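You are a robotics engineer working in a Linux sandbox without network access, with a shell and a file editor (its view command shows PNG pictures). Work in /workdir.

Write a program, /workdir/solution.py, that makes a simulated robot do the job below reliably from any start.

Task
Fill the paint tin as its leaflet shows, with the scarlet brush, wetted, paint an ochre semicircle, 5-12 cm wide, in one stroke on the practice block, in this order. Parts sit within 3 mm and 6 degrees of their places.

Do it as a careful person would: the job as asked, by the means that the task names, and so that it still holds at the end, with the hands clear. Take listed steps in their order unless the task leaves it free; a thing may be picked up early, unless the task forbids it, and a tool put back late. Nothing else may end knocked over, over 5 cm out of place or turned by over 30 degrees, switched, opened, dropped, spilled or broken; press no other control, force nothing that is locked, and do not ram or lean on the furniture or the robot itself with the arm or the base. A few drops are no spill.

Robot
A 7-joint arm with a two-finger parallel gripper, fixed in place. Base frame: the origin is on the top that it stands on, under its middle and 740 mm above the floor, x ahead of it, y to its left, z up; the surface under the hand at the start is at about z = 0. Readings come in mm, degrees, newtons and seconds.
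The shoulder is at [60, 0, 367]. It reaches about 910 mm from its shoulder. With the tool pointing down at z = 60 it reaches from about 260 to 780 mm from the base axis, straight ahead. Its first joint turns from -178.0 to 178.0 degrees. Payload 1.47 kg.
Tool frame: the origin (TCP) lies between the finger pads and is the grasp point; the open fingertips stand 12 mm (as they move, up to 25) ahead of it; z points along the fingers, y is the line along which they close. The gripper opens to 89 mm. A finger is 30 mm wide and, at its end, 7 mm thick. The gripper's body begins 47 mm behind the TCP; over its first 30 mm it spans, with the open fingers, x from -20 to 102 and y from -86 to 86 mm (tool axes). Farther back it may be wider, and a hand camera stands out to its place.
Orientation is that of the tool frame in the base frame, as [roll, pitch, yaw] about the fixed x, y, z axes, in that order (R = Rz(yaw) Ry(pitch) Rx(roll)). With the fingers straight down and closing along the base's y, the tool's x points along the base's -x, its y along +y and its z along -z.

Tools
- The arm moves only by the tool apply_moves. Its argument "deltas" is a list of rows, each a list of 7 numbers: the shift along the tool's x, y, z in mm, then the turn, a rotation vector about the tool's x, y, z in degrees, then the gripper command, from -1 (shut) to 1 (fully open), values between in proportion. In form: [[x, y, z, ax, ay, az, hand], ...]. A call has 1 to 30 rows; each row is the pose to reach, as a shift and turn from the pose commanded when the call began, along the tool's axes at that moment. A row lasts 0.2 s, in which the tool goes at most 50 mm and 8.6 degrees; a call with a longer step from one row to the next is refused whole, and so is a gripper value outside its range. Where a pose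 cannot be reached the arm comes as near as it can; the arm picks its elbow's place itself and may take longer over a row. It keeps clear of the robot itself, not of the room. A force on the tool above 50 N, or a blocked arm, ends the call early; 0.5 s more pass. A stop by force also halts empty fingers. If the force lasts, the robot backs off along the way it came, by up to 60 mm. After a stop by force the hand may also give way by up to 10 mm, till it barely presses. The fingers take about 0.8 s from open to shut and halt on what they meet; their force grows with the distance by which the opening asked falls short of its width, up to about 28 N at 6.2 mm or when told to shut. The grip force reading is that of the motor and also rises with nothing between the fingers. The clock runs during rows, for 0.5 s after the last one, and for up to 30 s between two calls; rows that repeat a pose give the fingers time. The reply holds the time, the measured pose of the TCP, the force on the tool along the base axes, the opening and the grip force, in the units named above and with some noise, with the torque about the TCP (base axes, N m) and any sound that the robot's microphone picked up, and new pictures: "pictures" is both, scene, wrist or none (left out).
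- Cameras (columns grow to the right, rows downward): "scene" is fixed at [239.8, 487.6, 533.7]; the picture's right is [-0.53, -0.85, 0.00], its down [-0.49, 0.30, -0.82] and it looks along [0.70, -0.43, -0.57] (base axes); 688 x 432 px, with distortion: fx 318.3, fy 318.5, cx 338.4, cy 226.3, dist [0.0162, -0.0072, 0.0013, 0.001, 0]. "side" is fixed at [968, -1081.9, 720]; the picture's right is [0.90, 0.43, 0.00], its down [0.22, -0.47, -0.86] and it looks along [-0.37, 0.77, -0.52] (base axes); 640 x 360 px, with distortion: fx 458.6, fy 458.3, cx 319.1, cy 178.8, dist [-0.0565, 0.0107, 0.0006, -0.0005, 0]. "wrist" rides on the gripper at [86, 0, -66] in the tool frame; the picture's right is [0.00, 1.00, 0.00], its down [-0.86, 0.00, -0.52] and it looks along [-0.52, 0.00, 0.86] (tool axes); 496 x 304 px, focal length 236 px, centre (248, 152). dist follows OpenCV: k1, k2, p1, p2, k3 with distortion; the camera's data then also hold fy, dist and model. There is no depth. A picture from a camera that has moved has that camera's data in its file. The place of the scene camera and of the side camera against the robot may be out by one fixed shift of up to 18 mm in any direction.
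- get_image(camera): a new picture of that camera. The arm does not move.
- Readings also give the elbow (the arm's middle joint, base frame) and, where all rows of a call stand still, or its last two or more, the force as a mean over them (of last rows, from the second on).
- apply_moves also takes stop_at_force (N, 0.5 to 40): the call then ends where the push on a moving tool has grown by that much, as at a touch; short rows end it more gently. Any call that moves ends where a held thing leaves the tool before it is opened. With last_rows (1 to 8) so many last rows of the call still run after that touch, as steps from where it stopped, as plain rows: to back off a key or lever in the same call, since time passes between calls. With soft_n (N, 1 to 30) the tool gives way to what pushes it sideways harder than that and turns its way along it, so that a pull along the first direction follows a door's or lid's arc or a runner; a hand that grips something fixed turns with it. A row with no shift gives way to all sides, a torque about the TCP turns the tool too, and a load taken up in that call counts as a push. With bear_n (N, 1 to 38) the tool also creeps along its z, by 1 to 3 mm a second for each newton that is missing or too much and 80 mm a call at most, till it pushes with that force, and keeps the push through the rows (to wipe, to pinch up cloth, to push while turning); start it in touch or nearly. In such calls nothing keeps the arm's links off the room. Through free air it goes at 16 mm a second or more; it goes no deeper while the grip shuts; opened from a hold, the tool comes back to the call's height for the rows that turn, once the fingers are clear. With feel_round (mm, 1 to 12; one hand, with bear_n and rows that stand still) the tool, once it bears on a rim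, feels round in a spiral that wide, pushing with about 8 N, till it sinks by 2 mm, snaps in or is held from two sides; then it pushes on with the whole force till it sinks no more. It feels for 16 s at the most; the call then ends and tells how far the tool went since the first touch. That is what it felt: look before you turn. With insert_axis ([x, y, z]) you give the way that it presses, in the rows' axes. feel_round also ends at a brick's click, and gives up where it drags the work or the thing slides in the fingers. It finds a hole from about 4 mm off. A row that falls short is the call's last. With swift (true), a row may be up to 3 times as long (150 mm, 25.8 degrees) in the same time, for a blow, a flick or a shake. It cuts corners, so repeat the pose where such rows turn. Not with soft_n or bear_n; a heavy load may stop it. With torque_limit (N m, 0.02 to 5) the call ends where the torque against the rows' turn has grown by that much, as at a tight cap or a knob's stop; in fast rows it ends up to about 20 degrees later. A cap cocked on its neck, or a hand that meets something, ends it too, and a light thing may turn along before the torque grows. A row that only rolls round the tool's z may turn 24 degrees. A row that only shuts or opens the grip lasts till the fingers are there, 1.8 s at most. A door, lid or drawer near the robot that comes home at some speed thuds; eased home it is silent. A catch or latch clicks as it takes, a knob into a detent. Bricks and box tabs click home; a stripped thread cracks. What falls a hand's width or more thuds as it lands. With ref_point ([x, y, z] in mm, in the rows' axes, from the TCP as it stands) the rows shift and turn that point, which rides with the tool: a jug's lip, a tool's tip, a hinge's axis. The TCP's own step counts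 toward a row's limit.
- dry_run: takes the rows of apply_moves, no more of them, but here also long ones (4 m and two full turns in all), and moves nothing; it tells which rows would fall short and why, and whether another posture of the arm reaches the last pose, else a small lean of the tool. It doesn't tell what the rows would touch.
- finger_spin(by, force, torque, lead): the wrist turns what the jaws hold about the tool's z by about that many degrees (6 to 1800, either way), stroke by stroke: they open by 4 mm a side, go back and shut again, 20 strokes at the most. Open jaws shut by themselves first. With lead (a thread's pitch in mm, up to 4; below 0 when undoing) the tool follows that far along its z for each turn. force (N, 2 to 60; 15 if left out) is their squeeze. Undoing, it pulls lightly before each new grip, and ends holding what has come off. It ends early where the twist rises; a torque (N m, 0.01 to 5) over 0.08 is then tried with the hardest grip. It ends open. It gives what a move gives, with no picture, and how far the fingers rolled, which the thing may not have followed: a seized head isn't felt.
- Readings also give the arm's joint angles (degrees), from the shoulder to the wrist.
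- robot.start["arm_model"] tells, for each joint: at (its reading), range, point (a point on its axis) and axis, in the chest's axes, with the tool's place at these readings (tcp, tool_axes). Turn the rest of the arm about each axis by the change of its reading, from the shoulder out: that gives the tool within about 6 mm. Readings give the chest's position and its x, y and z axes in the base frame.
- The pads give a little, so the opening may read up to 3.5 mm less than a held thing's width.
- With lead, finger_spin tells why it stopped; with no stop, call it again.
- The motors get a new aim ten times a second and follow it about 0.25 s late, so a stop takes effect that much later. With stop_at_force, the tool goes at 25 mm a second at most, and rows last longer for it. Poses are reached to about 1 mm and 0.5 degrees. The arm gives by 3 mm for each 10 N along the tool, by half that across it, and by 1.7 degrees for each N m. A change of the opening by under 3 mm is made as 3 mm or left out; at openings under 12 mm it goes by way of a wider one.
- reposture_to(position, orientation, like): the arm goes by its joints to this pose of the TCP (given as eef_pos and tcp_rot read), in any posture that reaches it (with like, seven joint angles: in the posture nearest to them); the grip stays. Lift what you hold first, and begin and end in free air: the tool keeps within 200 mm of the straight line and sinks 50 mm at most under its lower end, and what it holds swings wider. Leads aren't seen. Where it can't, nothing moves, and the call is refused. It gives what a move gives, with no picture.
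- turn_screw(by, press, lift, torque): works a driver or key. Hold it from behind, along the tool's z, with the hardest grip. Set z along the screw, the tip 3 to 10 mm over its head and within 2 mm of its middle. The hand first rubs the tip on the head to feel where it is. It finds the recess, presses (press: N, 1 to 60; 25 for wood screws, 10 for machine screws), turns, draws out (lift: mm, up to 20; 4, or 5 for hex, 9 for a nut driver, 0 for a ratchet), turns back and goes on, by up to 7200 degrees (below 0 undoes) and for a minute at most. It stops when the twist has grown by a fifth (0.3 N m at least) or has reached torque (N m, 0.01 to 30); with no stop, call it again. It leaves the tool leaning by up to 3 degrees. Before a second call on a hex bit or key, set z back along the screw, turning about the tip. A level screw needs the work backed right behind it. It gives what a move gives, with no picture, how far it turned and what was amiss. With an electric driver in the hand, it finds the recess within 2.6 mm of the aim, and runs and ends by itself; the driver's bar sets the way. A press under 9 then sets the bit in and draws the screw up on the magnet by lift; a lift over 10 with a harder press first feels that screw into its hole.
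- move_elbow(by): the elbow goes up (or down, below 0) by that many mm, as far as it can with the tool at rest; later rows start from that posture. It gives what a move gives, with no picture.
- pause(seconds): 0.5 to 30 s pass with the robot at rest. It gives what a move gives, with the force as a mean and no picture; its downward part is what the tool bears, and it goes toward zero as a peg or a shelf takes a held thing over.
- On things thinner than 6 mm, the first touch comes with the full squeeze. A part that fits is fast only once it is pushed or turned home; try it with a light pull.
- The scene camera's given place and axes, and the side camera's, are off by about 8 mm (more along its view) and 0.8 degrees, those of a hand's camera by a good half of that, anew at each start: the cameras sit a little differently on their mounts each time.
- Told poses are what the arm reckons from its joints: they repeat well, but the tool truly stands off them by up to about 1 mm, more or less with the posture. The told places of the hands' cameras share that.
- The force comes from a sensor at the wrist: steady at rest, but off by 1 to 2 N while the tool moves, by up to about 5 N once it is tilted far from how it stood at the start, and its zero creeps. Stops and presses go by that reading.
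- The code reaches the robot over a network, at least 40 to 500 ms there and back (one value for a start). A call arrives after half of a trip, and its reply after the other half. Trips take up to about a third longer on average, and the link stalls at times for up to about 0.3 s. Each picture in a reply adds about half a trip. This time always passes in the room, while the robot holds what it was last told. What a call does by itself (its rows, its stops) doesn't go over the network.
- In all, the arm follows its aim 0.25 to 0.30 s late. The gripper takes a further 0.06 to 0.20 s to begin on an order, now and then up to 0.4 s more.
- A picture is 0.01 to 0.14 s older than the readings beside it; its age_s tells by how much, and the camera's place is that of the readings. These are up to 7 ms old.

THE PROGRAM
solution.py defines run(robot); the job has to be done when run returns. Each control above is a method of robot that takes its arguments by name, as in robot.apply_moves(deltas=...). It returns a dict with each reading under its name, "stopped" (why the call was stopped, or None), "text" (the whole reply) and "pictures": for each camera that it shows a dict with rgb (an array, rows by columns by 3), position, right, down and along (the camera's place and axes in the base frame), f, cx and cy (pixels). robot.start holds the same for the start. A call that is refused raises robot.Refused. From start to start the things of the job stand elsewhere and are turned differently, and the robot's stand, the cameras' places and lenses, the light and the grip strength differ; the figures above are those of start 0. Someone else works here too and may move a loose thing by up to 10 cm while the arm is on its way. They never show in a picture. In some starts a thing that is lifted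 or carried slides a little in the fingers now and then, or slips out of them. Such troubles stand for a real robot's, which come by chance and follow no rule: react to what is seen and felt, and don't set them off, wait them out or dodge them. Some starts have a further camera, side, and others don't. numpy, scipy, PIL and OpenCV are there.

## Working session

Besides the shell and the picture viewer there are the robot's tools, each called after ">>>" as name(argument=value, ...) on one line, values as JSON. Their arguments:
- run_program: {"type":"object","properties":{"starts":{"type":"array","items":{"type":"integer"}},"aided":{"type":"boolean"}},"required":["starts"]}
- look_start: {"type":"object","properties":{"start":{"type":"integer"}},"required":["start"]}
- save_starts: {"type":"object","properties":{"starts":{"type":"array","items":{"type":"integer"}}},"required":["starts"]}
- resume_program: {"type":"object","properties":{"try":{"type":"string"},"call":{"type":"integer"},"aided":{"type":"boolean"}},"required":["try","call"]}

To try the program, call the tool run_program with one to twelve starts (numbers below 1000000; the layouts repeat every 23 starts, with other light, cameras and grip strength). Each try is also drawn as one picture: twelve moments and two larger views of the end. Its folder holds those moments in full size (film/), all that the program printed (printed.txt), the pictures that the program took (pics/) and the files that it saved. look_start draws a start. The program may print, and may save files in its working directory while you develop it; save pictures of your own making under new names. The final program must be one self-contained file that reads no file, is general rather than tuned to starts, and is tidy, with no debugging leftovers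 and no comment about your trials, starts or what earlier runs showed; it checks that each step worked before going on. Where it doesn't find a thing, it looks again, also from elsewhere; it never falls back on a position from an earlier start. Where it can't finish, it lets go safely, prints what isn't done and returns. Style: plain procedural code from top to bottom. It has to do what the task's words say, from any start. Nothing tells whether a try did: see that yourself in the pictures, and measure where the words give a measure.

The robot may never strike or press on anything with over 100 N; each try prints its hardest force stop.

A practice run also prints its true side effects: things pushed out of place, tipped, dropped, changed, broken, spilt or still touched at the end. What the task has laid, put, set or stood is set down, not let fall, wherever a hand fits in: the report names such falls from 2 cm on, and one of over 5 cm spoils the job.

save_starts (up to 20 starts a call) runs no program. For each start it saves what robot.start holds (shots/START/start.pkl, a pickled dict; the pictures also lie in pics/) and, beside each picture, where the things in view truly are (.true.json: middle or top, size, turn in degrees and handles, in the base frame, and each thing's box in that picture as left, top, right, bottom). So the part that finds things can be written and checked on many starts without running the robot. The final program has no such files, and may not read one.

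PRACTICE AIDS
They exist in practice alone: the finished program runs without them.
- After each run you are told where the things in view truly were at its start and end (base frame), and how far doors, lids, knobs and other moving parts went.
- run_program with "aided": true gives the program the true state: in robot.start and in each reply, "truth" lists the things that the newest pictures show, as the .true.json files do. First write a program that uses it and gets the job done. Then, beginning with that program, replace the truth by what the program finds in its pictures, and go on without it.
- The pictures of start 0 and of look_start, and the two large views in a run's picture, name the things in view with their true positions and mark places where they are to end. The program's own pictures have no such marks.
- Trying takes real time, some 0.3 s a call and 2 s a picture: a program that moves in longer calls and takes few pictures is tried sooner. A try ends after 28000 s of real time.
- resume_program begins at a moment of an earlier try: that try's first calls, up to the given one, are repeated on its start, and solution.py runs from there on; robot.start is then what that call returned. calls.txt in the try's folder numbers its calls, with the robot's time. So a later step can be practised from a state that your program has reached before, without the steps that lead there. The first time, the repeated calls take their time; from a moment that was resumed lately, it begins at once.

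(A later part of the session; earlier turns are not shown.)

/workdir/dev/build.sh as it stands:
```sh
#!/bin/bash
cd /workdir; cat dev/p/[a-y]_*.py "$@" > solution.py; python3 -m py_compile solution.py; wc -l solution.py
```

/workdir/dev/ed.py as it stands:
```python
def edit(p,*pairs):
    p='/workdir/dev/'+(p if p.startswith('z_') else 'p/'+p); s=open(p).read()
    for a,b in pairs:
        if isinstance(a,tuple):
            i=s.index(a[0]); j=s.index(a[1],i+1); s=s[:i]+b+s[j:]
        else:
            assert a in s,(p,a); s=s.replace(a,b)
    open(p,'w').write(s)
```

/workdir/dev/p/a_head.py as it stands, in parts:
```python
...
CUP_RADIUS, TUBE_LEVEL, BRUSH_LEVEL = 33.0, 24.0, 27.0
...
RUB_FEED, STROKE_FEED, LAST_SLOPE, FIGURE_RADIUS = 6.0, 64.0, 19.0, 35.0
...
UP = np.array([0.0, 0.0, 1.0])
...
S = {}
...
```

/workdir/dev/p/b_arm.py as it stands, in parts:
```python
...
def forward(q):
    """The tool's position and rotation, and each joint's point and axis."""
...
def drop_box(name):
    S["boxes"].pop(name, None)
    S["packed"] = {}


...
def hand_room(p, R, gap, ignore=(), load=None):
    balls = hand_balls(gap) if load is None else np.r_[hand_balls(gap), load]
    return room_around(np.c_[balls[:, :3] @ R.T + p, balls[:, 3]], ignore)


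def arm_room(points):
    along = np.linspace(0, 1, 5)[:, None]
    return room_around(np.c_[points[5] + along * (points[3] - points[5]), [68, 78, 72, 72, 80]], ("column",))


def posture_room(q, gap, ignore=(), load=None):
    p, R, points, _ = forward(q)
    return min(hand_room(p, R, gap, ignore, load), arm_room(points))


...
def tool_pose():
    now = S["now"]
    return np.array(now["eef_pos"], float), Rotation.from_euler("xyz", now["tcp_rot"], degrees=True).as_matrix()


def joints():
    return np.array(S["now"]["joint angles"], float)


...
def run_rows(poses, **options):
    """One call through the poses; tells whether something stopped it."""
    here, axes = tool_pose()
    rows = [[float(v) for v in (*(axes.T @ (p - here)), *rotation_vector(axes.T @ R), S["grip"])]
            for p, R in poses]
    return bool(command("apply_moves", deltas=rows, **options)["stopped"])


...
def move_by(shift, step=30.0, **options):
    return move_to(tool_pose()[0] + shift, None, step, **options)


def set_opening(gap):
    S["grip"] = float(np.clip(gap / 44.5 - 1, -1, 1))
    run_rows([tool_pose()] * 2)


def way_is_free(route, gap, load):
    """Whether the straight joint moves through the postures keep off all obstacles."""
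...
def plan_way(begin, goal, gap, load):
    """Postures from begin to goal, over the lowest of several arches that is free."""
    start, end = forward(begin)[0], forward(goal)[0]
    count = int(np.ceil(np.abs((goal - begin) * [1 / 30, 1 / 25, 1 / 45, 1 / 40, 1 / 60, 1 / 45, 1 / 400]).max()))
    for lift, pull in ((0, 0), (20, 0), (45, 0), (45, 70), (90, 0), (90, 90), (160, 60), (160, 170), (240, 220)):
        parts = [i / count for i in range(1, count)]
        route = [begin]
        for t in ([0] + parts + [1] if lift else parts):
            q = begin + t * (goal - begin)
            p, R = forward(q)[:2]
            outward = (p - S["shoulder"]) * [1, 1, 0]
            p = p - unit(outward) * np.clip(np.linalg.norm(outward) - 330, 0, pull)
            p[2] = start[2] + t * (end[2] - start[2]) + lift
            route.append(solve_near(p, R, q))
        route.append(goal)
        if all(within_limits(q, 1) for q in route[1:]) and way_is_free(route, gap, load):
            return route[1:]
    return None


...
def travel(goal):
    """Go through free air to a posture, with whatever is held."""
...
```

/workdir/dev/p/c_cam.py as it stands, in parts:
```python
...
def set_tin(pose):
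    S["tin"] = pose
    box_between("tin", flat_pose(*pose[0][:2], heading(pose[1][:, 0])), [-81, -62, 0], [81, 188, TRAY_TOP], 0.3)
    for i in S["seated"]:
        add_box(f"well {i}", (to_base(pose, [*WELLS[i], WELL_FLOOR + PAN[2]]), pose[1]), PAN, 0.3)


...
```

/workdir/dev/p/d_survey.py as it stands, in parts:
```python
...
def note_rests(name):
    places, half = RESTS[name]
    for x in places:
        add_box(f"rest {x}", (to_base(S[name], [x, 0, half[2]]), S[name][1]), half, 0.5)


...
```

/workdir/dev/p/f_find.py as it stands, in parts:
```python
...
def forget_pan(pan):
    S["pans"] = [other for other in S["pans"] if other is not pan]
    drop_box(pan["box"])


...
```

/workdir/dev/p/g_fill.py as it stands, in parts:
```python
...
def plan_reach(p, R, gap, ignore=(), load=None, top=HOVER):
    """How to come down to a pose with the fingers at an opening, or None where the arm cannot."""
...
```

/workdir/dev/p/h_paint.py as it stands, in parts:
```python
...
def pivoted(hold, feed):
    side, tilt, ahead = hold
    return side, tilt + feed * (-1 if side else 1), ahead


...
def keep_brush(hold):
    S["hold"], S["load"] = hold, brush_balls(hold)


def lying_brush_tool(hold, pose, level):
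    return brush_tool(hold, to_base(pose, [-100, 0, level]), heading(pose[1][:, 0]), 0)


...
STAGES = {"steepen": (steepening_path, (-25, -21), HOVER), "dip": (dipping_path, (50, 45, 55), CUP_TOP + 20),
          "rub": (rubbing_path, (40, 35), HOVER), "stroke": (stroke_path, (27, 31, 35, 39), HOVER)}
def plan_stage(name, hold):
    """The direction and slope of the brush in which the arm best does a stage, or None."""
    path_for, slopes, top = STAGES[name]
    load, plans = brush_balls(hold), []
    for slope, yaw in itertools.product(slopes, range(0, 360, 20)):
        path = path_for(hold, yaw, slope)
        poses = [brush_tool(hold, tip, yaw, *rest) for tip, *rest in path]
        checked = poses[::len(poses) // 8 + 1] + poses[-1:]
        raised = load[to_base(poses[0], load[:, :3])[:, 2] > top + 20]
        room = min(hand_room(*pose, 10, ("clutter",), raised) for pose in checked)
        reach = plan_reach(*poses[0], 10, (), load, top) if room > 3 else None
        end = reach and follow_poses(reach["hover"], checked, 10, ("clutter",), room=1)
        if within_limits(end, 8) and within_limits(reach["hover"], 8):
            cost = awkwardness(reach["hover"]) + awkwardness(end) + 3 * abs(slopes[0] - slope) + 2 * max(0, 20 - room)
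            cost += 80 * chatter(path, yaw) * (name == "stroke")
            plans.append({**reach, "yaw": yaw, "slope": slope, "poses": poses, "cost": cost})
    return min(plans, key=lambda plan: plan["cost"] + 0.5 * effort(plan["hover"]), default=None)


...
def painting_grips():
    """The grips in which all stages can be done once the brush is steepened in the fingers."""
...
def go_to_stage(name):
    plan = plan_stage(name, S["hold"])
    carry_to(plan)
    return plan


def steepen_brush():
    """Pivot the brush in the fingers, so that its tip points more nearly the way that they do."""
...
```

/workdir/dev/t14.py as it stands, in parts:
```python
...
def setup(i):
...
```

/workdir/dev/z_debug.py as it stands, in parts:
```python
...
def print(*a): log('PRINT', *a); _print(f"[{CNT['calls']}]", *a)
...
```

```bash
cd /workdir && cat dev/t17.py dev/z_debug.py dev/z_paint.py dev/rev.py dev/fake.py
```

```text
__name__='x'; exec(open('dev/t14.py').read())
for i in map(int,sys.argv[1:]):
    setup(i); t=time.time()
    for p in list(S['pans']): forget_pan(p)
    S['seated']=set(range(12)); set_tin(S['tin']); drop_box('tube'); note_rests('brush'); S['brush home']=S['brush']; out=[]
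    try:
        plans=painting_grips()
        if not plans: raise Trouble('no grips')
        plan=min(plans,key=lambda p:p["cost"]); out.append(f"hold {np.round(plan['hold']).tolist()} j4 {plan['hover'][3]:.0f}"); set_opening(30); travel(plan['hover']); drop_box('brush'); set_opening(10); S['width']=0; keep_brush(plan['hold'])
        steepen_brush(); out.append(f"steep {to_local(S['tin'],S['free place']).round()[:2]}")
        for n in list(STAGES)[1:]:
            p=go_to_stage(n); out.append(f"{n} y{wrap(p['yaw']-heading(S['tin'][1][:,0])):.0f} s{p['slope']} c{p['cost']:.0f}")
            if n=='stroke': out.append(f"chat {chatter(stroke_path(0,p[chr(121)+chr(97)+chr(119)],p[chr(115)+chr(108)+chr(111)+chr(112)+chr(101)]),p[chr(121)+chr(97)+chr(119)]):.2f} room {min(hand_room(*x,10,('clutter',)) for x in p['poses']):.0f} step {max(np.linalg.norm(rotation_vector(a[1].T@b[1])) for a,b in zip(p['poses'],p['poses'][1:])):.1f} {max(np.linalg.norm(a[0]-b[0]) for a,b in zip(p['poses'],p['poses'][1:])):.0f}"); run_rows(p['poses'])
            keep_brush(pivoted(S['hold'],{'dip':0,'rub':6,'stroke':STROKE_FEED-1}[n]))
        move_by(UP*25); return_brush(); out.append(f"ret {np.degrees(np.arccos(-tool_pose()[1][2,2])):.0f} of {S['hold'][1]}")
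    except Trouble as e: out.append(str(e))
    print(i,round(time.time()-t),' | '.join(out))


# ======== debugging hooks (development only)
import time, pickle, traceback
np.set_printoptions(suppress=True, precision=1, linewidth=170)
LOG = []; TR = {}; VIEWS = []; CNT = {'calls': 0}
def log(*a): LOG.append(f"[{CNT['calls']} t{S['now']['time']:.0f}] " + ' '.join(str(x) for x in a))
def tl(p): return to_local(S['tin'], p).round(1)
def nearest_truth(p):
    c = [(np.linalg.norm(np.array(t['centre'])[:2] - p[:2]), n) for n, t in TR.items()]
    if not c: return ''
    d, n = min(c); t = TR[n]
    return f"| {n[:14]} d{np.array(t['centre']) - p} tilt {t['tilt']} yaw {t['yaw']}"
def hook(name, after):
    f = globals()[name]
    def g(*a, **k):
        try: r = f(*a, **k)
        except Trouble as e:
            log(name, 'TROUBLE', e); raise
        if after: after(r, *a, **k)
        return r
    globals()[name] = g
def _cmd(r, name, **k):
    CNT['calls'] += 1
    for t in r.get('truth') or []: TR[t['name']] = t
    if r['stopped'] and not k.get('stop_at_force'): log('STOPPED', name, r['stopped'])
    if r.get('sound'): log('SOUND', r['sound'])
hook('command', _cmd)
def _look(v):
    VIEWS.append({**{k: x for k, x in v.items() if k != 'slopes'}, 'rgb': v['rgb'].astype('u1'), 'truth': dict(TR), 'call': CNT['calls'], 'tin': S.get('tin'), 'seated': set(S['seated'])}); v['n'] = len(VIEWS) - 1
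hook('look', _look)
hook('examine', lambda r, p: log('examine', tl(p), f'v{len(VIEWS)-1}', None if r is None else (r['colour'], round(tilt_of(r['pose'])), round(heading(r['pose'][1][:, 0]))), '' if r is None else nearest_truth(r['pose'][0])))
hook('is_upright', lambda r, p: log('upright', r, f'v{len(VIEWS)-1}'))
hook('check_pan', lambda r, pan, v: log('check_pan', pan['colour'], f"v{v['n']}", round(heading(pan['pose'][1][:, 0]), 1), nearest_truth(pan['pose'][0])))
hook('turning_plan', lambda r, pan: log('turning', pan['colour'], round(tilt_of(pan['pose'])), r and (np.round(r['grip'], 1).tolist(), r['laying tilt'], r['gap'], round(r['cost'], 1), r['hover'].round())))
def _mv(r, p, R=None, step=30, **k):
    if k.get('stop_at_force'): log('  down err(tool)', tool_pose()[1].T @ (tool_pose()[0] - p), 'rot', rotation_vector(R.T @ tool_pose()[1]) if R is not None else '', 'stopped' if r else '')
hook('move_to', _mv)
hook('take', lambda r, reach, w: log('took', opening(), S['now']['grasp_force']))
def brush_truth():
    r = S['robot'].get_image(camera='wrist')
    return [(t['centre'], t['tilt'], t['yaw']) for t in r.get('truth') or [] if 'scarlet' in t['name']]
def in_hand(tag):
    if not TR: return
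    (c, tilt, yaw), = brush_truth() or [(None, 0, 0)]
    if c is None: return log('inhand', tag, 'unseen')
    tool = tool_pose(); s = np.radians(90 - tilt); d = about_z(yaw) @ [np.cos(s), 0, np.sin(s)]
    b = brush_balls(S['hold']); want = unit(b[-1, :3] - b[0, :3]); d = min((tool[1].T @ (d * [k, k, 1]) for k in (1, -1)), key=lambda v: -abs(v @ want)); d = d * np.sign(d @ want)
    c = to_local(tool, c)
    log('inhand', tag, 'mid', c, 'model', b[8, :3], 'angle', round(np.degrees(np.arctan(d[2] / d[0])), 1), 'model', round(np.degrees(np.arctan(want[2] / want[0])), 1), 'tip err', c - 100 * d - b[0, :3], opening())
for _n in ('take_brush', 'steepen_brush', 'take_up_paint', 'make_stroke'): hook(_n, lambda r, *a, _n=_n: in_hand(_n))
hook('take_brush', lambda r, l: log('brush grip', np.round(S['hold'], 1).tolist(), joints().round()))
hook('go_to_stage', lambda r, n: log('stage', n, r['yaw'], r['slope'], round(r['cost']), r['hover'].round(), np.round(S['hold'], 1).tolist()))
hook('run_rows', lambda r, poses, **k: k.get('stop_at_force', 0) >= 15 and log('rows', r, S['now']['wrist_force'], tool_pose()[0] - poses[-1][0]))
def _shows(r):
    log('painted', r, f'v{len(VIEWS)-1}'); v = {**VIEWS[-1], 'rgb': VIEWS[-1]['rgb']}
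    cv2.imwrite('blk.png', seen_at(v, level_grid(S['block'], -BLOCK, BLOCK, PAPER_TOP, 0.5))[0][:, :, ::-1].astype('u1'))
hook('semicircle_shows', _shows)
hook('find_again', lambda r, n, d: log('found', n, tl(S[n][0]), round(heading(S[n][1][:, 0]), 1), f"v{r['n']}", nearest_truth(S[n][0])))
hook('refine_thing', lambda r, n, vs, p, z=None, **k: z and log('refine', n, round(r[0], 2), to_local(p, r[1][0])))
hook('touch_down', lambda r, *a: log('touch', round(r, 2), S['now']['wrist_force'], opening()))
hook('check_tin', lambda r, v: log('tin', r, S['tin'][0], round(heading(S['tin'][1][:, 0]), 2), f"v{v['n']}"))
hook('sits_in_well', lambda r, i, v: log('sits', i, r, flat_pan([v], well_pose(i)[0], 3.2, [well_pose(i)[0][2] - PAN[2]])[1][0] - well_pose(i)[0], nearest_truth(well_pose(i)[0])))
hook('measure_tube', lambda r, v, g, l: log('tube', f"v{v['n']}", r and (tl(r[0][0]), round(heading(r[0][1][:, 0]), 1), round(r[1], 1)), r and nearest_truth(r[0][0])))
hook('set_aside', lambda r, *a: log('aside', tl(r)))
hook('search_for_pans', lambda r, *a: log('searched'))
hook('travel', lambda r, q: np.abs(joints() - q).max() > 12 and log('posture off', q, joints()))
hook('get_bearings', lambda r: log('bearings', S['mount'], [tl(S[n][0])[:2] for n in THINGS]))
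_print = print
def print(*a): log('PRINT', *a); _print(f"[{CNT['calls']}]", *a)
_run = run
def run(robot):
    t0 = time.time()
    try: _run(robot)
    except Exception: _print(traceback.format_exc()[-900:])
    open('log.txt', 'w').write('\n'.join(LOG) + '\n')
    pickle.dump({'views': VIEWS, 'S': {k: v for k, v in S.items() if k not in ('robot', 'now', 'survey', 'numbers', 'packed')}}, open('dbg.pkl', 'wb'))
    _print('real', round(time.time() - t0), 'cpu', round(time.process_time()), 'calls', CNT['calls'], 'looks', len(VIEWS))

def _run(robot):
    begin(robot)
    global examine_spots
    real = examine_spots
    def only_ochre(spots, enough):
        c = np.array([t['centre'] for n, t in TR.items() if 'ochre' in n][0], float)
        pans = {n: t for n, t in TR.items() if 'pan' in n and 'ochre' not in n}
        for n, t in pans.items(): add_box(n, (np.array(t['centre'], float), about_z(t['yaw'])), PAN + [0, 0, 5 * (t['tilt'] > 0)])
        examine(c)
    examine_spots = only_ochre
    get_bearings(); examine_spots = real
    keep_trying(fill_well, 5, OCHRE)
    log('paint', keep_trying(paint, 1)); log('away', keep_trying(put_brush_away, 2)); stand_clear()
# review: python3 dev/rev.py 031  -> troubles per start, blocks tiled in v/a.png
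import sys,glob,cv2,numpy as np,re
ims=[]
for d in sorted(sum((glob.glob(f'/workdir/runs/{a}_start*') for a in sys.argv[1:]),[])):
    L=open(d+'/log.txt').read().splitlines(); print('==',d.split('/')[-1],L[-1][:80])
    for l in L:
        if re.search('STOPPED|SOUND|stage stroke|painted|brush grip|searched',l) or ('TROUBLE' in l and 'travel' not in l): print('  ',l[:150])
    im=cv2.imread(d+'/blk.png')
    im=np.zeros((251,341,3),'u1') if im is None else im[::-1].copy()
    cv2.putText(im,d.split('_')[-1],(4,16),0,.55,(255,0,0)); ims.append(im)
while len(ims)%3: ims.append(ims[0]*0)
cv2.imwrite('/workdir/v/a.png',np.vstack([np.hstack(ims[i:i+3]) for i in range(0,len(ims),3)]))
# kinematic stand-in for the robot (planning tests)
class Fake:
    class Refused(Exception): pass
    def __init__(s,start):
        s.start=start; s.q=np.array(start['joint angles'],float); s.gap=88.8; s.calls=0; s.minroom=99; s.log=[]
    def reply(s,stopped=None):
        p,R=forward(s.q)[:2]; s.calls+=1
        return {'eef_pos':p.tolist(),'tcp_rot':Rotation.from_matrix(R).as_euler('xyz',degrees=True).tolist(),'joint angles':s.q.tolist(),'finger_gap':s.gap,'stopped':stopped,'wrist_force':[0,0,0],'grasp_force':0,
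          'pictures':{'wrist':{'rgb':np.zeros((304,496,3),'u1'),'position':p+R@CAMERA_AT,'right':(R@CAMERA_AXES)[:,0],'down':(R@CAMERA_AXES)[:,1],'along':(R@CAMERA_AXES)[:,2],'f':236,'cx':248,'cy':152}}}
    def reposture_to(s,position,orientation,like):
        s.q=np.array(like,float); return s.reply()
    def apply_moves(s,deltas,**k):
        p0,R0=forward(s.q)[:2]
        for r in deltas:
            q=solve_near(p0+R0@r[:3],R0@turn(r[3:6],1),s.q)
            if q is None: print('ROW UNREACHABLE'); break
            s.q=q; s.gap=(r[6]+1)*44.5
        return s.reply()
    def get_image(s,camera): return s.reply()
def fake(i):
    st=offline(i); S['robot']=Fake(st); T=truth(i); t=T['studio paint tin']
    return T,flat_pose(*t['centre'][:2],t['yaw'])
```

```bash
cd /workdir && cat dev/t14.py | head -40; cat > dev/t29.py <<'EOF'
__name__='x'; exec(open('dev/t14.py').read())
for i in map(int,sys.argv[1:]):
    setup(i); t=time.time()
    for p in list(S['pans']): forget_pan(p)
    S['seated']=set(range(12)); set_tin(S['tin']); drop_box('tube'); note_rests('brush'); S['brush home']=S['brush']; out=[]
    plans=painting_grips()
    plan=min(plans,key=lambda p:p["cost"]); set_opening(30); travel(plan['hover']); drop_box('brush'); set_opening(10); S['width']=0; keep_brush(plan['hold'])
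    steepen_brush()
    for n in list(STAGES)[1:]:
        p=go_to_stage(n)
        if n=='stroke': run_rows(p['poses']); print(p['yaw'],p['slope'],p['cost'])
        keep_brush(pivoted(S['hold'],{'dip':0,'rub':6,'stroke':STROKE_FEED-1}[n]))
    move_by(UP*29)
    print(joints().round(), tool_pose()[0], posture_room(joints(),10,(),S['load']), hand_room(*tool_pose(),10), arm_room(forward(joints())[2]), S['hold'])
    for nm in S['boxes']:
        r=hand_room(*tool_pose(),10,[k for k in S['boxes'] if k!=nm],S['load'])
        if r<30: print(nm,r)
    side, level_at, ahead = S["hold"]
    for tilt in level_at + np.array(sorted(range(-45, 46, 3), key=abs)):
        reach = plan_reach(*lying_brush_tool((side, tilt, ahead), S["brush home"], BRUSH_LEVEL), 26, (), S["load"])
        if reach is not None and hand_room(*reach["tool"], 10, ("clutter",)) > 1:
            print(tilt, reach['hover'].round(), posture_room(reach['hover'],10,(),S['load']), plan_way(joints(),reach['hover'],10,S['load']) is not None)
EOF
python3 dev/t29.py 8 11
```

```text
exec(open('dev/off.py').read()); exec(open('dev/fake.py').read())
# planning with true poses
def setup(i):
    T,tin=fake(i); r=S['robot']; begin(r); set_tin(tin); room_obstacles(); keep_above(CLUTTER_TOP)
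    S['mat']=(to_base(tin,[0,75,0]),tin[1]); S['mat half']=np.array([400,160.]); box_between('mat',S['mat'],[-400,-160,0],[400,160,12],.5); leaflet_box(tin,-220,220,266)
    for n,xy in (('block',(205,-10)),('cup',(150,140)),('tube',(-200,150)),('brush',(275,90))): set_thing(n,(to_base(tin,[*xy,0]),tin[1]))
    for k,n in enumerate(NAMES):
        t=T[n+' whole pan']; R=about_z(t['yaw']); c=np.array(t['centre'],float); l=to_local(tin,c)
        if t['tilt'] in (90,180): R=R@about_y(t['tilt']); c[2]=round(c[2]-4)//12*12+(9.5 if t['tilt']==90 else 5.5)
        elif t['tilt']: R=turn(tin[1][:,0],t['tilt']*(1 if l[1]<0 else -1))@R; c[2]=np.abs(R[2])@PAN
        else: c[2]=t['foot_top_z'][0]+5.5
        note_pan((c,R),k)
    return T
if __name__=='__main__':
  for i in map(int,sys.argv[1:]):
    setup(i); out=[]; t=time.time()
    for k in range(12):
        pan=pan_for(k); plan=direct_plan(k,pan) or turning_plan(pan)
        if plan is None: out.append(f'{k}:NONE'); forget_pan(pan); continue
        try:
            set_opening(plan['gap']); travel(plan['hover']); forget_pan(pan); S['load']=plan['load']; S['width']=0; set_opening(pan_width(plan['grip'][0]))
            if 'side' in plan: carry_to(plan_seating(k,plan['side'],S['load'])); S['way out']=None; S['load']=None
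            else:
                pl=set_aside(plan['laying tilt']); out.append(f"{k}:t{tilt_of(pan['pose']):.0f} g{np.round(plan['grip']).astype(int).tolist()} l{plan['laying tilt']:.0f} c{plan['cost']:.0f}")
        except Trouble as e: out.append(f'{k}:{e}'); S['load']=None
        S['seated'].add(k); set_tin(S['tin'])
    print(i,round(time.time()-t),S['robot'].calls,' | '.join(out))
280 27 70.32673483526858
[ 85.  46. -56. 179.  17. -10. -84.] [ 274.33 -143.2    95.96] 11.65111241748864 31.407978568972787 101.77668459555488 (180, -24.0, 13.21)
clutter 11.651112417488655
block 27.151112417488648
-21.0 [-24.  11.  -4. 157. -46.  27. -28.] 9.920385180860691 False
-18.0 [-27.   8.  -4. 158. -43.  25. -33.] 10.000061190887429 False
-15.0 [-29.   6.  -3. 160. -40.  23. -38.] 10.000222795038319 False
-12.0 [-31.   4.  -3. 162. -35.  21. -45.] 10.000560732875805 False
-9.0 [  2.   2. -36. 164. -25.  18. -54.] 10.000374176121788 False
-6.0 [  1.  -0. -37. 165. -20.  18. -61.] 10.00021316212463 False
-3.0 [-13.  -2. -24. 166. -13.  17. -69.] 10.000890824505568 False
0.0 [-36.  -4.  -0. 166.  -0.  17. -80.] 9.999864643709465 False
280 27 68.79280270978995
[ 87.  46. -55. 180.  20.  -9. -85.] [ 270.95 -139.02   95.96] 11.650697987541996 31.407095043567878 93.20777143121899 (180, -24.0, 13.21)
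clutter 11.650697987541982
block 27.15069798754198
-21.0 [-24.  10.  -4. 157. -47.  27. -28.] 9.920388835501399 False
-18.0 [-26.   8.  -3. 159. -44.  25. -32.] 10.00007145670655 False
-15.0 [-29.   5.  -3. 161. -41.  22. -38.] 10.000264424437958 False
-12.0 [-31.   3.  -2. 162. -35.  20. -44.] 10.00069889293217 False
-9.0 [ 12.   2. -46. 164. -26.  18. -54.] 10.001431455543909 False
-6.0 [  8.  -1. -44. 165. -23.  18. -59.] 9.99855904969833 False
-3.0 [-10.  -3. -27. 166. -15.  17. -68.] 10.000473508366952 False
0.0 [-36.  -4.   0. 167.   0.  17. -81.] 9.99984700149922 False
```

```bash
cd /workdir && cat >> dev/t29.py <<'EOF'
    print(S['arm']['range'])
    b=joints(); g=reach['hover'] if reach else None
    for tilt in (-21,):
        g=plan_reach(*lying_brush_tool((side, tilt, ahead), S["brush home"], BRUSH_LEVEL), 26, (), S["load"])['hover']
    m=np.array([(b[0] + g[0]) / 2, 0, 0, 130, 0, 50, (b[6] + g[6]) / 2])
    print(plan_way(b,m,10,S['load']) is not None, plan_way(m,g,10,S['load']) is not None, way_is_free([b,m],10,S['load']), way_is_free([b,g],10,S['load']))
    for t in np.linspace(0,1,11):
        q=b+t*(g-b); print(round(t,1), forward(q)[0].round(), round(posture_room(q,10,(),S['load'])))
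EOF
python3 dev/t29.py 8 | tail -22
```

```text
-6.0 [  1.  -0. -37. 165. -20.  18. -61.] 10.00021316212463 False
-3.0 [-13.  -2. -24. 166. -13.  17. -69.] 10.000890824505568 False
0.0 [-36.  -4.  -0. 166.  -0.  17. -80.] 9.999864643709465 False
[[-175.  175.]
 [-116.  118.]
 [-175.  175.]
 [  -3.  181.]
 [-175.  175.]
 [ -95.  178.]
 [-175.  175.]]
False True False False
0.0 [ 274. -143.   96.] 12
0.1 [ 244. -133.   62.] -15
0.2 [ 222. -117.   38.] -23
0.3 [209. -98.  21.] -19
0.4 [206. -80.  12.] -22
0.5 [213. -68.  10.] -24
0.6 [227. -64.  13.] -20
0.7 [246. -72.  22.] -18
0.8 [265. -92.  35.] -23
0.9 [ 282. -123.   52.] -15
1.0 [ 293. -165.   75.] 10
```

```bash
cd /workdir && python3 - <<'EOF'
exec(open('/workdir/dev/ed.py').read())
edit('b_arm.py',("np.clip(np.linalg.norm(outward) - 330, 0, pull)","np.clip(np.linalg.norm(outward) - 330, -pull, pull)"))
edit('h_paint.py',("checked = poses[::len(poses) // 8 + 1] + poses[-1:]","checked = poses[::len(poses) // 8 + 1] + [poses[-1], (poses[-1][0] + 30 * UP, poses[-1][1])]"))
EOF
(python3 dev/t17.py 8 11 0 1 2 3 5 7 9 10 12 &  python3 dev/t17.py 4 6 13 14 15 16 17 18 19 20 21 22; wait) | sort -n
```

```text
0 22 hold [180.0, -19.0, 13.0] j4 65 | steep [ 100. -145.] | dip y-95 s50 c4 | rub y-15 s40 c1 | stroke y-115 s27 c47 | chat 0.36 room 19 step 6.9 24 | ret 21 of -24.0
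1 16 hold [180.0, -22.0, 13.0] j4 58 | steep [ 100. -145.] | dip y-80 s50 c6 | rub y-20 s40 c1 | stroke y-100 s27 c51 | chat 0.41 room 19 step 6.9 24 | ret 21 of -24.0
2 16 hold [180.0, -22.0, 13.0] j4 58 | steep [ 100. -145.] | dip y-80 s50 c6 | rub y-20 s40 c1 | stroke y-100 s27 c51 | chat 0.41 room 19 step 6.9 24 | ret 21 of -24.0
3 23 hold [180.0, 0.0, 13.0] j4 167 | steep [280. 175.] | dip y90 s50 c4 | rub y110 s40 c1 | stroke y30 s35 c78 | chat 0.41 room 18 step 5.9 24 | ret 21 of -24.0
4 23 hold [180.0, 0.0, 13.0] j4 165 | steep [  60. -145.] | dip y91 s50 c4 | rub y111 s40 c1 | stroke y11 s31 c77 | chat 0.41 room 18 step 6.4 23 | ret 21 of -24.0
5 22 hold [180.0, 0.0, 13.0] j4 167 | steep [280. 175.] | dip y90 s50 c4 | rub y110 s40 c1 | stroke y30 s35 c78 | chat 0.41 room 18 step 5.9 24 | ret 21 of -24.0
6 25 hold [180.0, 0.0, 13.0] j4 162 | steep [320. 175.] | dip y-6 s50 c6 | rub y-26 s40 c1 | stroke y-126 s35 c73 | chat 0.41 room 19 step 5.9 24 | ret 21 of -24.0
7 17 hold [180.0, -22.0, 13.0] j4 58 | steep [ 100. -145.] | dip y-80 s50 c6 | rub y-20 s40 c1 | stroke y-100 s27 c51 | chat 0.41 room 19 step 6.9 24 | ret 21 of -24.0
8 24 hold [180.0, 0.0, 13.0] j4 165 | steep [280. 175.] | dip y-84 s50 c4 | rub y-24 s40 c1 | stroke y-124 s35 c76 | chat 0.39 room 19 step 5.9 24 | ret 21 of -24.0
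9 23 hold [180.0, 0.0, 13.0] j4 170 | steep [ -60. -145.] | dip y-90 s50 c3 | rub y-30 s40 c0 | stroke y50 s35 c74 | chat 0.32 room 17 step 5.9 24 | ret 21 of -24.0
10 27 hold [180.0, 0.0, 13.0] j4 166 | steep [280. 175.] | dip y96 s50 c5 | rub y116 s40 c1 | stroke y-44 s31 c66 | chat 0.33 room 18 step 6.4 25 | ret 21 of -24.0
11 24 hold [180.0, 0.0, 13.0] j4 166 | steep [280. 175.] | dip y-85 s50 c4 | rub y-25 s40 c1 | stroke y35 s35 c76 | chat 0.38 room 18 step 5.9 24 | ret 21 of -24.0
12 17 hold [180.0, -22.0, 13.0] j4 59 | steep [ 100. -145.] | dip y-175 s50 c4 | rub y-155 s40 c0 | stroke y-95 s27 c53 | chat 0.42 room 19 step 6.9 24 | ret 21 of -24.0
13 22 hold [180.0, 0.0, 13.0] j4 167 | steep [280. 175.] | dip y90 s50 c4 | rub y110 s40 c1 | stroke y30 s35 c78 | chat 0.41 room 18 step 5.9 24 | ret 21 of -24.0
14 24 hold [180.0, 0.0, 13.0] j4 164 | steep [280. 175.] | dip y90 s50 c4 | rub y110 s40 c1 | stroke y30 s31 c82 | chat 0.38 room 17 step 6.4 25 | ret 21 of -24.0
15 23 hold [180.0, 0.0, 13.0] j4 165 | steep [280. 175.] | dip y89 s50 c4 | rub y109 s40 c1 | stroke y29 s35 c80 | chat 0.41 room 18 step 5.9 24 | ret 21 of -24.0
16 23 hold [180.0, 0.0, 13.0] j4 170 | steep [ -60. -145.] | dip y-90 s50 c3 | rub y-30 s40 c0 | stroke y50 s35 c74 | chat 0.32 room 17 step 5.9 24 | ret 21 of -24.0
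17 17 hold [180.0, -22.0, 13.0] j4 59 | steep [ 100. -145.] | dip y-175 s50 c4 | rub y-155 s40 c0 | stroke y-95 s27 c53 | chat 0.42 room 19 step 6.9 24 | ret 21 of -24.0
18 12 hold [180.0, -22.0, 13.0] j4 46 | steep [ 100. -145.] | dip y-80 s50 c6 | rub y-20 s40 c1 | stroke y-100 s27 c57 | chat 0.41 room 19 step 6.9 24 | ret 21 of -24.0
19 23 hold [180.0, 0.0, 13.0] j4 169 | steep [ -20. -145.] | dip y92 s50 c4 | rub y112 s40 c1 | stroke y32 s35 c77 | chat 0.40 room 18 step 5.9 24 | ret 21 of -24.0
20 26 hold [180.0, 0.0, 13.0] j4 164 | steep [280. 175.] | dip y95 s50 c5 | rub y95 s40 c2 | stroke y15 s31 c81 | chat 0.41 room 18 step 6.4 23 | ret 21 of -24.0
21 24 hold [180.0, 0.0, 13.0] j4 170 | steep [ -60. -145.] | dip y-90 s50 c3 | rub y-30 s40 c0 | stroke y50 s35 c74 | chat 0.32 room 17 step 5.9 24 | ret 21 of -24.0
22 16 hold [180.0, -22.0, 13.0] j4 58 | steep [ 100. -145.] | dip y-80 s50 c6 | rub y-20 s40 c1 | stroke y-100 s27 c51 | chat 0.41 room 19 step 6.9 24 | ret 21 of -24.0
```

```bash
cd /workdir && dev/build.sh dev/z_debug.py dev/z_paint.py && python3 -c "import ast;ast.parse(open('solution.py').read())"
```

```text
2124 solution.py
```

>>> run_program(starts=[25,18,3,10], aided=true)

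```text
start 25: the program ran to its end; ended at 376 s after 154 calls; force stops 0; side effects: none; picture: runs/032_start25/film.png
truly, at the start (base frame, mm): studio paint tin middle [490.0, 230.0, 17.0], turned 0.0 degrees; lemon yellow whole pan middle [389.0, 127.0, 6.0], turned 126.0 degrees; yellow ochre whole pan middle [165.0, 206.0, 18.0], turned 116.0 degrees; orange whole pan middle [450.0, 475.0, 13.0], turned -22.0 degrees; cadmium red whole pan middle [193.0, 417.0, 18.0], turned 153.0 degrees; rose whole pan middle [169.0, 153.0, 18.0], turned -171.0 degrees; violet whole pan middle [568.0, 135.0, 13.0], turned 155.0 degrees; cobalt blue whole pan middle [245.0, 424.0, 18.0], turned -46.0 degrees; turquoise whole pan middle [119.0, 257.0, 18.0], turned -43.0 degrees; sap green whole pan middle [236.0, 217.0, 18.0], turned 142.0 degrees; burnt umber whole pan middle [297.0, 122.0, 10.0], turned 122.0 degrees; lamp black whole pan middle [235.0, 134.0, 13.0], turned 141.0 degrees; chinese white whole pan middle [367.0, 345.0, 18.0], turned -120.0 degrees; travel brush tube middle [290.0, 380.0, 24.0], turned 0.0 degrees; scarlet brush middle [765.0, 320.0, 27.0], turned 180.0 degrees; practice block middle [695.0, 220.0, 16.0], turned 0.0 degrees
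truly, at the end (base frame, mm): studio paint tin middle [490.0, 230.0, 17.0], turned 0.0 degrees; lemon yellow whole pan middle [389.0, 127.0, 6.0], turned 126.0 degrees; yellow ochre whole pan middle [454.0, 266.0, 22.0], turned 0.0 degrees; orange whole pan middle [450.0, 476.0, 13.0], turned -22.0 degrees; cadmium red whole pan middle [193.0, 417.0, 18.0], turned 153.0 degrees; rose whole pan middle [169.0, 153.0, 18.0], turned -171.0 degrees; violet whole pan middle [568.0, 135.0, 13.0], turned 155.0 degrees; cobalt blue whole pan middle [245.0, 424.0, 18.0], turned -46.0 degrees; turquoise whole pan middle [119.0, 257.0, 18.0], turned -43.0 degrees; sap green whole pan middle [236.0, 217.0, 18.0], turned 142.0 degrees; burnt umber whole pan middle [297.0, 122.0, 10.0], turned 122.0 degrees; lamp black whole pan middle [235.0, 134.0, 13.0], turned 141.0 degrees; chinese white whole pan middle [367.0, 345.0, 18.0], turned -120.0 degrees; travel brush tube middle [290.0, 380.0, 24.0], turned 0.0 degrees; scarlet brush middle [763.0, 319.0, 27.0], turned -180.0 degrees; practice block middle [695.0, 220.0, 16.0], turned 0.0 degrees
real 365 cpu 44 calls 150 looks 34

start 18: the program ran to its end; ended at 383 s after 175 calls; force stops 0; side effects: none; picture: runs/032_start18/film.png
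truly, at the start (base frame, mm): studio paint tin middle [505.0, 238.0, 17.0], turned 0.0 degrees; lemon yellow whole pan middle [273.0, 193.0, 18.0], turned 37.0 degrees; yellow ochre whole pan middle [137.0, 220.0, 18.0], turned -92.0 degrees; orange whole pan middle [385.0, 371.0, 18.0], turned 55.0 degrees; cadmium red whole pan middle [136.0, 275.0, 18.0], turned 65.0 degrees; rose whole pan middle [402.0, 134.0, 10.0], turned 65.0 degrees; violet whole pan middle [336.0, 213.0, 18.0], turned -174.0 degrees; cobalt blue whole pan middle [110.0, 341.0, 18.0], turned -176.0 degrees; turquoise whole pan middle [352.0, -43.0, 6.0], turned -135.0 degrees; sap green whole pan middle [671.0, 99.0, 6.0], turned 16.0 degrees; burnt umber whole pan middle [461.0, 127.0, 6.0], turned -23.0 degrees; lamp black whole pan middle [211.0, 155.0, 18.0], turned 84.0 degrees; chinese white whole pan middle [329.0, 351.0, 18.0], turned -114.0 degrees; travel brush tube middle [305.0, 388.0, 24.0], turned 0.0 degrees; scarlet brush middle [780.0, 327.0, 27.0], turned 180.0 degrees; practice block middle [710.0, 227.0, 16.0], turned 0.0 degrees
truly, at the end (base frame, mm): studio paint tin middle [505.0, 238.0, 17.0], turned 0.0 degrees; lemon yellow whole pan middle [273.0, 193.0, 18.0], turned 37.0 degrees; yellow ochre whole pan middle [469.0, 273.0, 22.0], turned 0.0 degrees; orange whole pan middle [385.0, 371.0, 18.0], turned 55.0 degrees; cadmium red whole pan middle [136.0, 275.0, 18.0], turned 65.0 degrees; rose whole pan middle [402.0, 134.0, 10.0], turned 65.0 degrees; violet whole pan middle [336.0, 213.0, 18.0], turned -174.0 degrees; cobalt blue whole pan middle [110.0, 341.0, 18.0], turned -176.0 degrees; turquoise whole pan middle [352.0, -43.0, 6.0], turned -135.0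 degrees; sap green whole pan middle [671.0, 99.0, 6.0], turned 16.0 degrees; burnt umber whole pan middle [461.0, 127.0, 6.0], turned -23.0 degrees; lamp black whole pan middle [211.0, 155.0, 18.0], turned 84.0 degrees; chinese white whole pan middle [329.0, 351.0, 18.0], turned -114.0 degrees; travel brush tube middle [305.0, 388.0, 24.0], turned 0.0 degrees; scarlet brush middle [781.0, 327.0, 27.0], turned -180.0 degrees; practice block middle [710.0, 227.0, 16.0], turned 0.0 degrees
[78] Trying again: the pan did not show as it was
real 360 cpu 45 calls 171 looks 39

start 3: the program ran to its end; ended at 249 s after 123 calls; force stops 0; side effects: none; picture: runs/032_start3/film.png
truly, at the start (base frame, mm): studio paint tin middle [230.0, 360.0, 17.0], turned -90.0 degrees; lemon yellow whole pan middle [247.0, 553.0, 18.0], turned 79.0 degrees; yellow ochre whole pan middle [129.0, 636.0, 11.0], turned 50.0 degrees; orange whole pan middle [454.0, 579.0, 18.0], turned 126.0 degrees; cadmium red whole pan middle [281.0, 724.0, 18.0], turned -98.0 degrees; rose whole pan middle [63.0, 560.0, 6.0], turned 177.0 degrees; violet whole pan middle [200.0, 514.0, 18.0], turned 165.0 degrees; cobalt blue whole pan middle [331.0, 706.0, 18.0], turned 2.0 degrees; turquoise whole pan middle [222.0, 743.0, 18.0], turned -116.0 degrees; sap green whole pan middle [150.0, 493.0, 18.0], turned -147.0 degrees; burnt umber whole pan middle [200.0, 678.0, 18.0], turned 47.0 degrees; lamp black whole pan middle [127.0, 692.0, 6.0], turned 170.0 degrees; chinese white whole pan middle [469.0, 382.0, 16.0], turned -119.0 degrees; travel brush tube middle [380.0, 560.0, 24.0], turned -90.0 degrees; scarlet brush middle [320.0, 85.0, 27.0], turned 90.0 degrees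; practice block middle [220.0, 155.0, 16.0], turned -90.0 degrees
truly, at the end (base frame, mm): studio paint tin middle [230.0, 360.0, 17.0], turned -90.0 degrees; lemon yellow whole pan middle [247.0, 553.0, 18.0], turned 79.0 degrees; yellow ochre whole pan middle [265.0, 396.0, 22.0], turned -90.0 degrees; orange whole pan middle [454.0, 579.0, 18.0], turned 126.0 degrees; cadmium red whole pan middle [281.0, 724.0, 18.0], turned -98.0 degrees; rose whole pan middle [63.0, 560.0, 6.0], turned 177.0 degrees; violet whole pan middle [200.0, 514.0, 18.0], turned 165.0 degrees; cobalt blue whole pan middle [331.0, 706.0, 18.0], turned 2.0 degrees; turquoise whole pan middle [222.0, 743.0, 18.0], turned -116.0 degrees; sap green whole pan middle [150.0, 493.0, 18.0], turned -147.0 degrees; burnt umber whole pan middle [200.0, 678.0, 18.0], turned 47.0 degrees; lamp black whole pan middle [127.0, 692.0, 6.0], turned 170.0 degrees; chinese white whole pan middle [469.0, 382.0, 16.0], turned -119.0 degrees; travel brush tube middle [380.0, 560.0, 24.0], turned -90.0 degrees; scarlet brush middle [320.0, 82.0, 27.0], turned 90.0 degrees; practice block middle [220.0, 155.0, 16.0], turned -90.0 degrees
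[112] Trying again: reposture_to was refused: it found no way there; nothing moved
real 223 cpu 48 calls 121 looks 34

start 10: the program ran to its end; ended at 390 s after 176 calls; force stops 0; side effects: none; picture: runs/032_start10/film.png
truly, at the start (base frame, mm): studio paint tin middle [469.0, 195.0, 17.0], turned -136.0 degrees; lemon yellow whole pan middle [662.0, 419.0, 18.0], turned -168.0 degrees; yellow ochre whole pan middle [511.0, 460.0, 6.0], turned -31.0 degrees; orange whole pan middle [644.0, 164.0, 18.0], turned -49.0 degrees; cadmium red whole pan middle [718.0, 300.0, 18.0], turned -71.0 degrees; rose whole pan middle [550.0, 397.0, 15.0], turned 32.0 degrees; violet whole pan middle [398.0, 261.0, 12.0], turned 72.0 degrees; cobalt blue whole pan middle [805.0, 321.0, 18.0], turned -1.0 degrees; turquoise whole pan middle [555.0, 297.0, 18.0], turned 31.0 degrees; sap green whole pan middle [712.0, 456.0, 18.0], turned -3.0 degrees; burnt umber whole pan middle [575.0, 339.0, 18.0], turned -90.0 degrees; lamp black whole pan middle [509.0, 327.0, 18.0], turned -25.0 degrees; chinese white whole pan middle [731.0, 145.0, 18.0], turned -174.0 degrees; travel brush tube middle [718.0, 225.0, 24.0], turned -136.0 degrees; scarlet brush middle [332.0, -60.0, 27.0], turned 44.0 degrees; practice block middle [314.0, 61.0, 16.0], turned -136.0 degrees
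truly, at the end (base frame, mm): studio paint tin middle [469.0, 195.0, 17.0], turned -136.0 degrees; lemon yellow whole pan middle [662.0, 419.0, 18.0], turned -168.0 degrees; yellow ochre whole pan middle [520.0, 194.0, 22.0], turned -136.0 degrees; orange whole pan middle [644.0, 164.0, 18.0], turned -49.0 degrees; cadmium red whole pan middle [718.0, 300.0, 18.0], turned -71.0 degrees; rose whole pan middle [550.0, 397.0, 15.0], turned 32.0 degrees; violet whole pan middle [398.0, 261.0, 12.0], turned 72.0 degrees; cobalt blue whole pan middle [805.0, 321.0, 18.0], turned -1.0 degrees; turquoise whole pan middle [555.0, 297.0, 18.0], turned 31.0 degrees; sap green whole pan middle [712.0, 456.0, 18.0], turned -3.0 degrees; burnt umber whole pan middle [579.0, 340.0, 18.0], turned -86.0 degrees; lamp black whole pan middle [506.0, 327.0, 18.0], turned -17.0 degrees; chinese white whole pan middle [731.0, 145.0, 18.0], turned -174.0 degrees; travel brush tube middle [718.0, 225.0, 24.0], turned -136.0 degrees; scarlet brush middle [335.0, -59.0, 27.0], turned 31.0 degrees; practice block middle [314.0, 61.0, 16.0], turned -136.0 degrees
[66] Trying again: something stopped the arm on its way
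real 377 cpu 59 calls 172 looks 42
```

```bash
cd /workdir && python3 dev/rev.py 032; for s in 25 18 3 10; do echo == $s; grep -E "inhand|touch|stage|rows" runs/032_start$s/log.txt | tail -22 | cut -c1-190; done
```

```text
== 032_start10 [171 t387] away True
   [66 t135] STOPPED reposture_to the held thing left the tool; the commanded pose is now the measured one
   [121 t240] painted False v34
   [132 t286] brush grip [180.0, 0.0, 13.2] [ -9.   8.  -2. 166.   2.   6. -56.]
   [156 t351] stage stroke 260 27 80 [  -4.    6.    2.  162.   63.   21. -143.] [180.0, 40.2, 13.2]
   [169 t384] painted True v40
== 032_start18 [170 t380] away True
   [78 t156] check_pan TROUBLE the pan did not show as it was
   [117 t238] painted False v31
   [129 t270] brush grip [180.0, -22.0, 13.2] [  27.   76.   -1.   45.  -13.   41. -144.]
   [155 t342] stage stroke 260 27 52 [  -2.   45.    9.   97.   30.   35. -101.] [180.0, 45.0, 13.2]
   [168 t377] painted True v37
== 032_start25 [149 t372] away True
   [95 t215] painted False v26
   [106 t252] brush grip [180.0, -22.0, 13.2] [  27.   69.   -2.   58.  -14.   34. -142.]
   [134 t332] stage stroke 240 27 49 [ -5.  37.  15. 116.  41.  16. -92.] [180.0, 45.9, 13.2]
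   [147 t369] painted True v32
== 032_start3 [120 t247] away True
   [99 t192] painted False v29
   [111 t231] brush grip [180.0, 0.0, 13.2] [ 17.   7.   2. 168.  -2.   6. -70.]
   [112 t232] command TROUBLE reposture_to was refused: it found no way there; nothing moved
   [112 t232] go_to_stage TROUBLE reposture_to was refused: it found no way there; nothing moved
   [112 t232] steepen_brush TROUBLE reposture_to was refused: it found no way there; nothing moved
== 25
[71 t163] touch -0.22 [0.4, -0.2, 0.5] 18.9
[86 t198] touch 4.5 [0.1, -0.1, 0.3] 30.0
[89 t203] touch -0.3 [0.0, 0.0, 0.6] 30.0
[106 t252] inhand take_brush mid [ 0.2 -0.1 19.3] model [-0.8  0.  19.6] angle -20.9 model -22.0 tip err [-0.8 22.4  2.4] 9.6
[110 t263] stage steepen 80 -25 48 [  1.  34.  -1. 108.  -4.  39. 103.] [180.0, -22.0, 13.2]
[112 t271] rows False [1.0, -1.6, 1.3] [-0.4  0.1 -0.3]
[113 t273] inhand steepen_brush mid [5.3 0.1 7.1] model [3.  0.  1.2] angle 46.4 model 45.0 tip err [0.6 0.1 7.6] 9.6
[116 t280] stage dip 180 50 3 [34. 47.  1. 75.  3. 62. 33.] [180.0, 45.0, 13.2]
[125 t299] stage rub 220 40 1 [ 32.  11.   0. 147.   1.  19.  -9.] [180.0, 45.0, 13.2]
[127 t303] touch 7.64 [0.0, 0.4, 0.1] 9.6
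[128 t310] rows False [0.0, -0.1, 1.0] [-0.3 -0.1  0.2]
[129 t316] rows False [0.1, 0.2, 0.1] [-0.6  0.2  0.6]
[130 t321] rows False [0.4, 0.3, 0.1] [ 0.9  0.4 -0.5]
[131 t323] inhand take_up_paint mid [ 4.6 -0.6  9. ] model [3.2 0.  1. ] angle 39.6 model 45.9 tip err [ 8.9 -1.  -0.1] 9.6
[134 t332] stage stroke 240 27 49 [ -5.  37.  15. 116.  41.  16. -92.] [180.0, 45.9, 13.2]
[135 t342] rows False [0.8, -0.7, -0.3] [ 0.4 -0.5  0.1]
[136 t344] inhand make_stroke mid [ 1.2 -0.4 16.2] model [-1.2  0.  18.2] angle -17.4 model -17.1 tip err [ 2.2 -5.5 -2.4] 9.6
[141 t357] touch -0.54 [0.5, 0.6, 0.9] 9.6
== 18
[91 t186] touch 0.91 [-0.3, 0.5, 0.1] 29.9
[108 t222] touch 6.2 [0.1, 0.5, -0.4] 29.9
[111 t226] touch 2.5 [0.0, 0.0, 0.2] 29.9
[129 t270] inhand take_brush mid [ 0.7  0.2 19.2] model [-0.8  0.  19.6] angle -22.6 model -22.0 tip err [ 1.   5.  -1.3] 9.7
[132 t276] stage steepen 320 -25 43 [  17.   24.    1.  124.    4.   33. -126.] [180.0, -22.0, 13.2]
[134 t283] rows False [0.5, 0.9, -0.1] [ 0.7  0.1 -0.3]
[135 t285] inhand steepen_brush mid [ 3.7 -0.3  6.2] model [3.  0.  1.2] angle 47.6 model 45.0 tip err [-2.5 -0.8  8.1] 9.7
[137 t290] stage dip 280 50 6 [ 30.  57.  -1.  58.  -4.  67. -69.] [180.0, 45.0, 13.2]
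[144 t306] stage rub 340 40 1 [  26.   33.    1.  108.    3.   41. -136.] [180.0, 45.0, 13.2]
[146 t311] touch 6.63 [0.1, 0.2, -0.2] 9.7
[147 t317] rows False [0.1, 0.3, 0.0] [ 0.9 -0.6 -0.4]
[148 t322] rows False [-0.1, -0.1, -0.2] [-0.8  0.5  0.9]
[149 t328] rows False [0.5, 0.0, -0.4] [ 0.4 -0.2 -0.3]
[150 t330] inhand take_up_paint mid [ 4.4 -0.8  8.1] model [3.  0.  1.2] angle 39.1 model 45.0 tip err [ 8.3 -1.3 -0.7] 9.7
[155 t342] stage stroke 260 27 52 [  -2.   45.    9.   97.   30.   35. -101.] [180.0, 45.0, 13.2]
[156 t351] rows False [0.0, 0.2, -0.7] [-1.3 -0.1 -1.4]
[157 t353] inhand make_stroke mid [ 1.3 -0.4 16.9] model [-1.2  0.  18.5] angle -19.0 model -18.0 tip err [ 1.8  3.3 -3.1] 9.7
[162 t366] touch 0.29 [0.5, 0.0, 2.6] 9.7
== 3
[77 t154] touch 0.48 [0.3, -0.1, 0.4] 19.1
[92 t182] touch 0.1 [0.2, 0.1, 0.2] 29.9
[111 t231] inhand take_brush mid [-3.9  0.5 13.5] model [-2.   0.  13.2] angle 1.0 model -0.0 tip err [-6.2 29.6  2. ] 9.7
[112 t232] go_to_stage TROUBLE reposture_to was refused: it found no way there; nothing moved
[116 t241] touch -0.41 [0.3, 0.0, 0.0] 9.7
== 10
[99 t200] touch -0.46 [0.2, 0.3, 0.5] 18.9
[114 t229] touch 0.7 [0.0, 0.6, 0.9] 30.0
[132 t286] inhand take_brush mid [-2.2 -0.2 13.3] model [-2.   0.  13.2] angle 1.0 model -0.0 tip err [ -4.  -27.4   1.7] 9.6
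[134 t292] stage steepen 340 -25 63 [  46.   12.    4.  145.   39.   38. -144.] [180.0, 0.0, 13.2]
[136 t299] rows False [-0.9, 1.6, 1.3] [-0.6  0.1 -0.1]
[137 t300] inhand steepen_brush mid [ 3.2 -0.   1.5] model [3.  0.  1.2] angle 46.6 model 45.0 tip err [-1.7 -0.   2.2] 9.6
[139 t305] stage dip 320 50 5 [  -4.    9.   -1.  138.   -6.   29. -140.] [180.0, 45.0, 13.2]
[146 t320] stage rub 340 40 1 [  16.   36.    1.  104.    2.   43. -145.] [180.0, 45.0, 13.2]
[148 t325] touch 1.29 [0.1, 0.3, 0.4] 9.6
[149 t331] rows False [-0.2, 0.7, 0.8] [-0.5 -0.4  0.5]
[150 t337] rows False [0.0, 0.5, -0.1] [-0.2  0.   0.1]
[151 t342] rows False [0.0, 0.5, 0.2] [ 0.1 -0.1  0. ]
[152 t344] inhand take_up_paint mid [1.5 0.2 2.9] model [2.  0.  2.2] angle 39.1 model 40.2 tip err [ 0.7  0.2 -0.8] 9.6
[156 t351] stage stroke 260 27 80 [  -4.    6.    2.  162.   63.   21. -143.] [180.0, 40.2, 13.2]
[157 t361] rows False [0.6, 0.8, 0.3] [-0.1  0.1 -0.4]
[158 t362] inhand make_stroke mid [-0.7  0.7 14.2] model [-0.7  0.  19.8] angle -20.4 model -22.8 tip err [ 1.1 -9.3 -1.4] 9.6
[164 t375] touch -1.8 [0.1, 0.9, 0.3] 9.6
```

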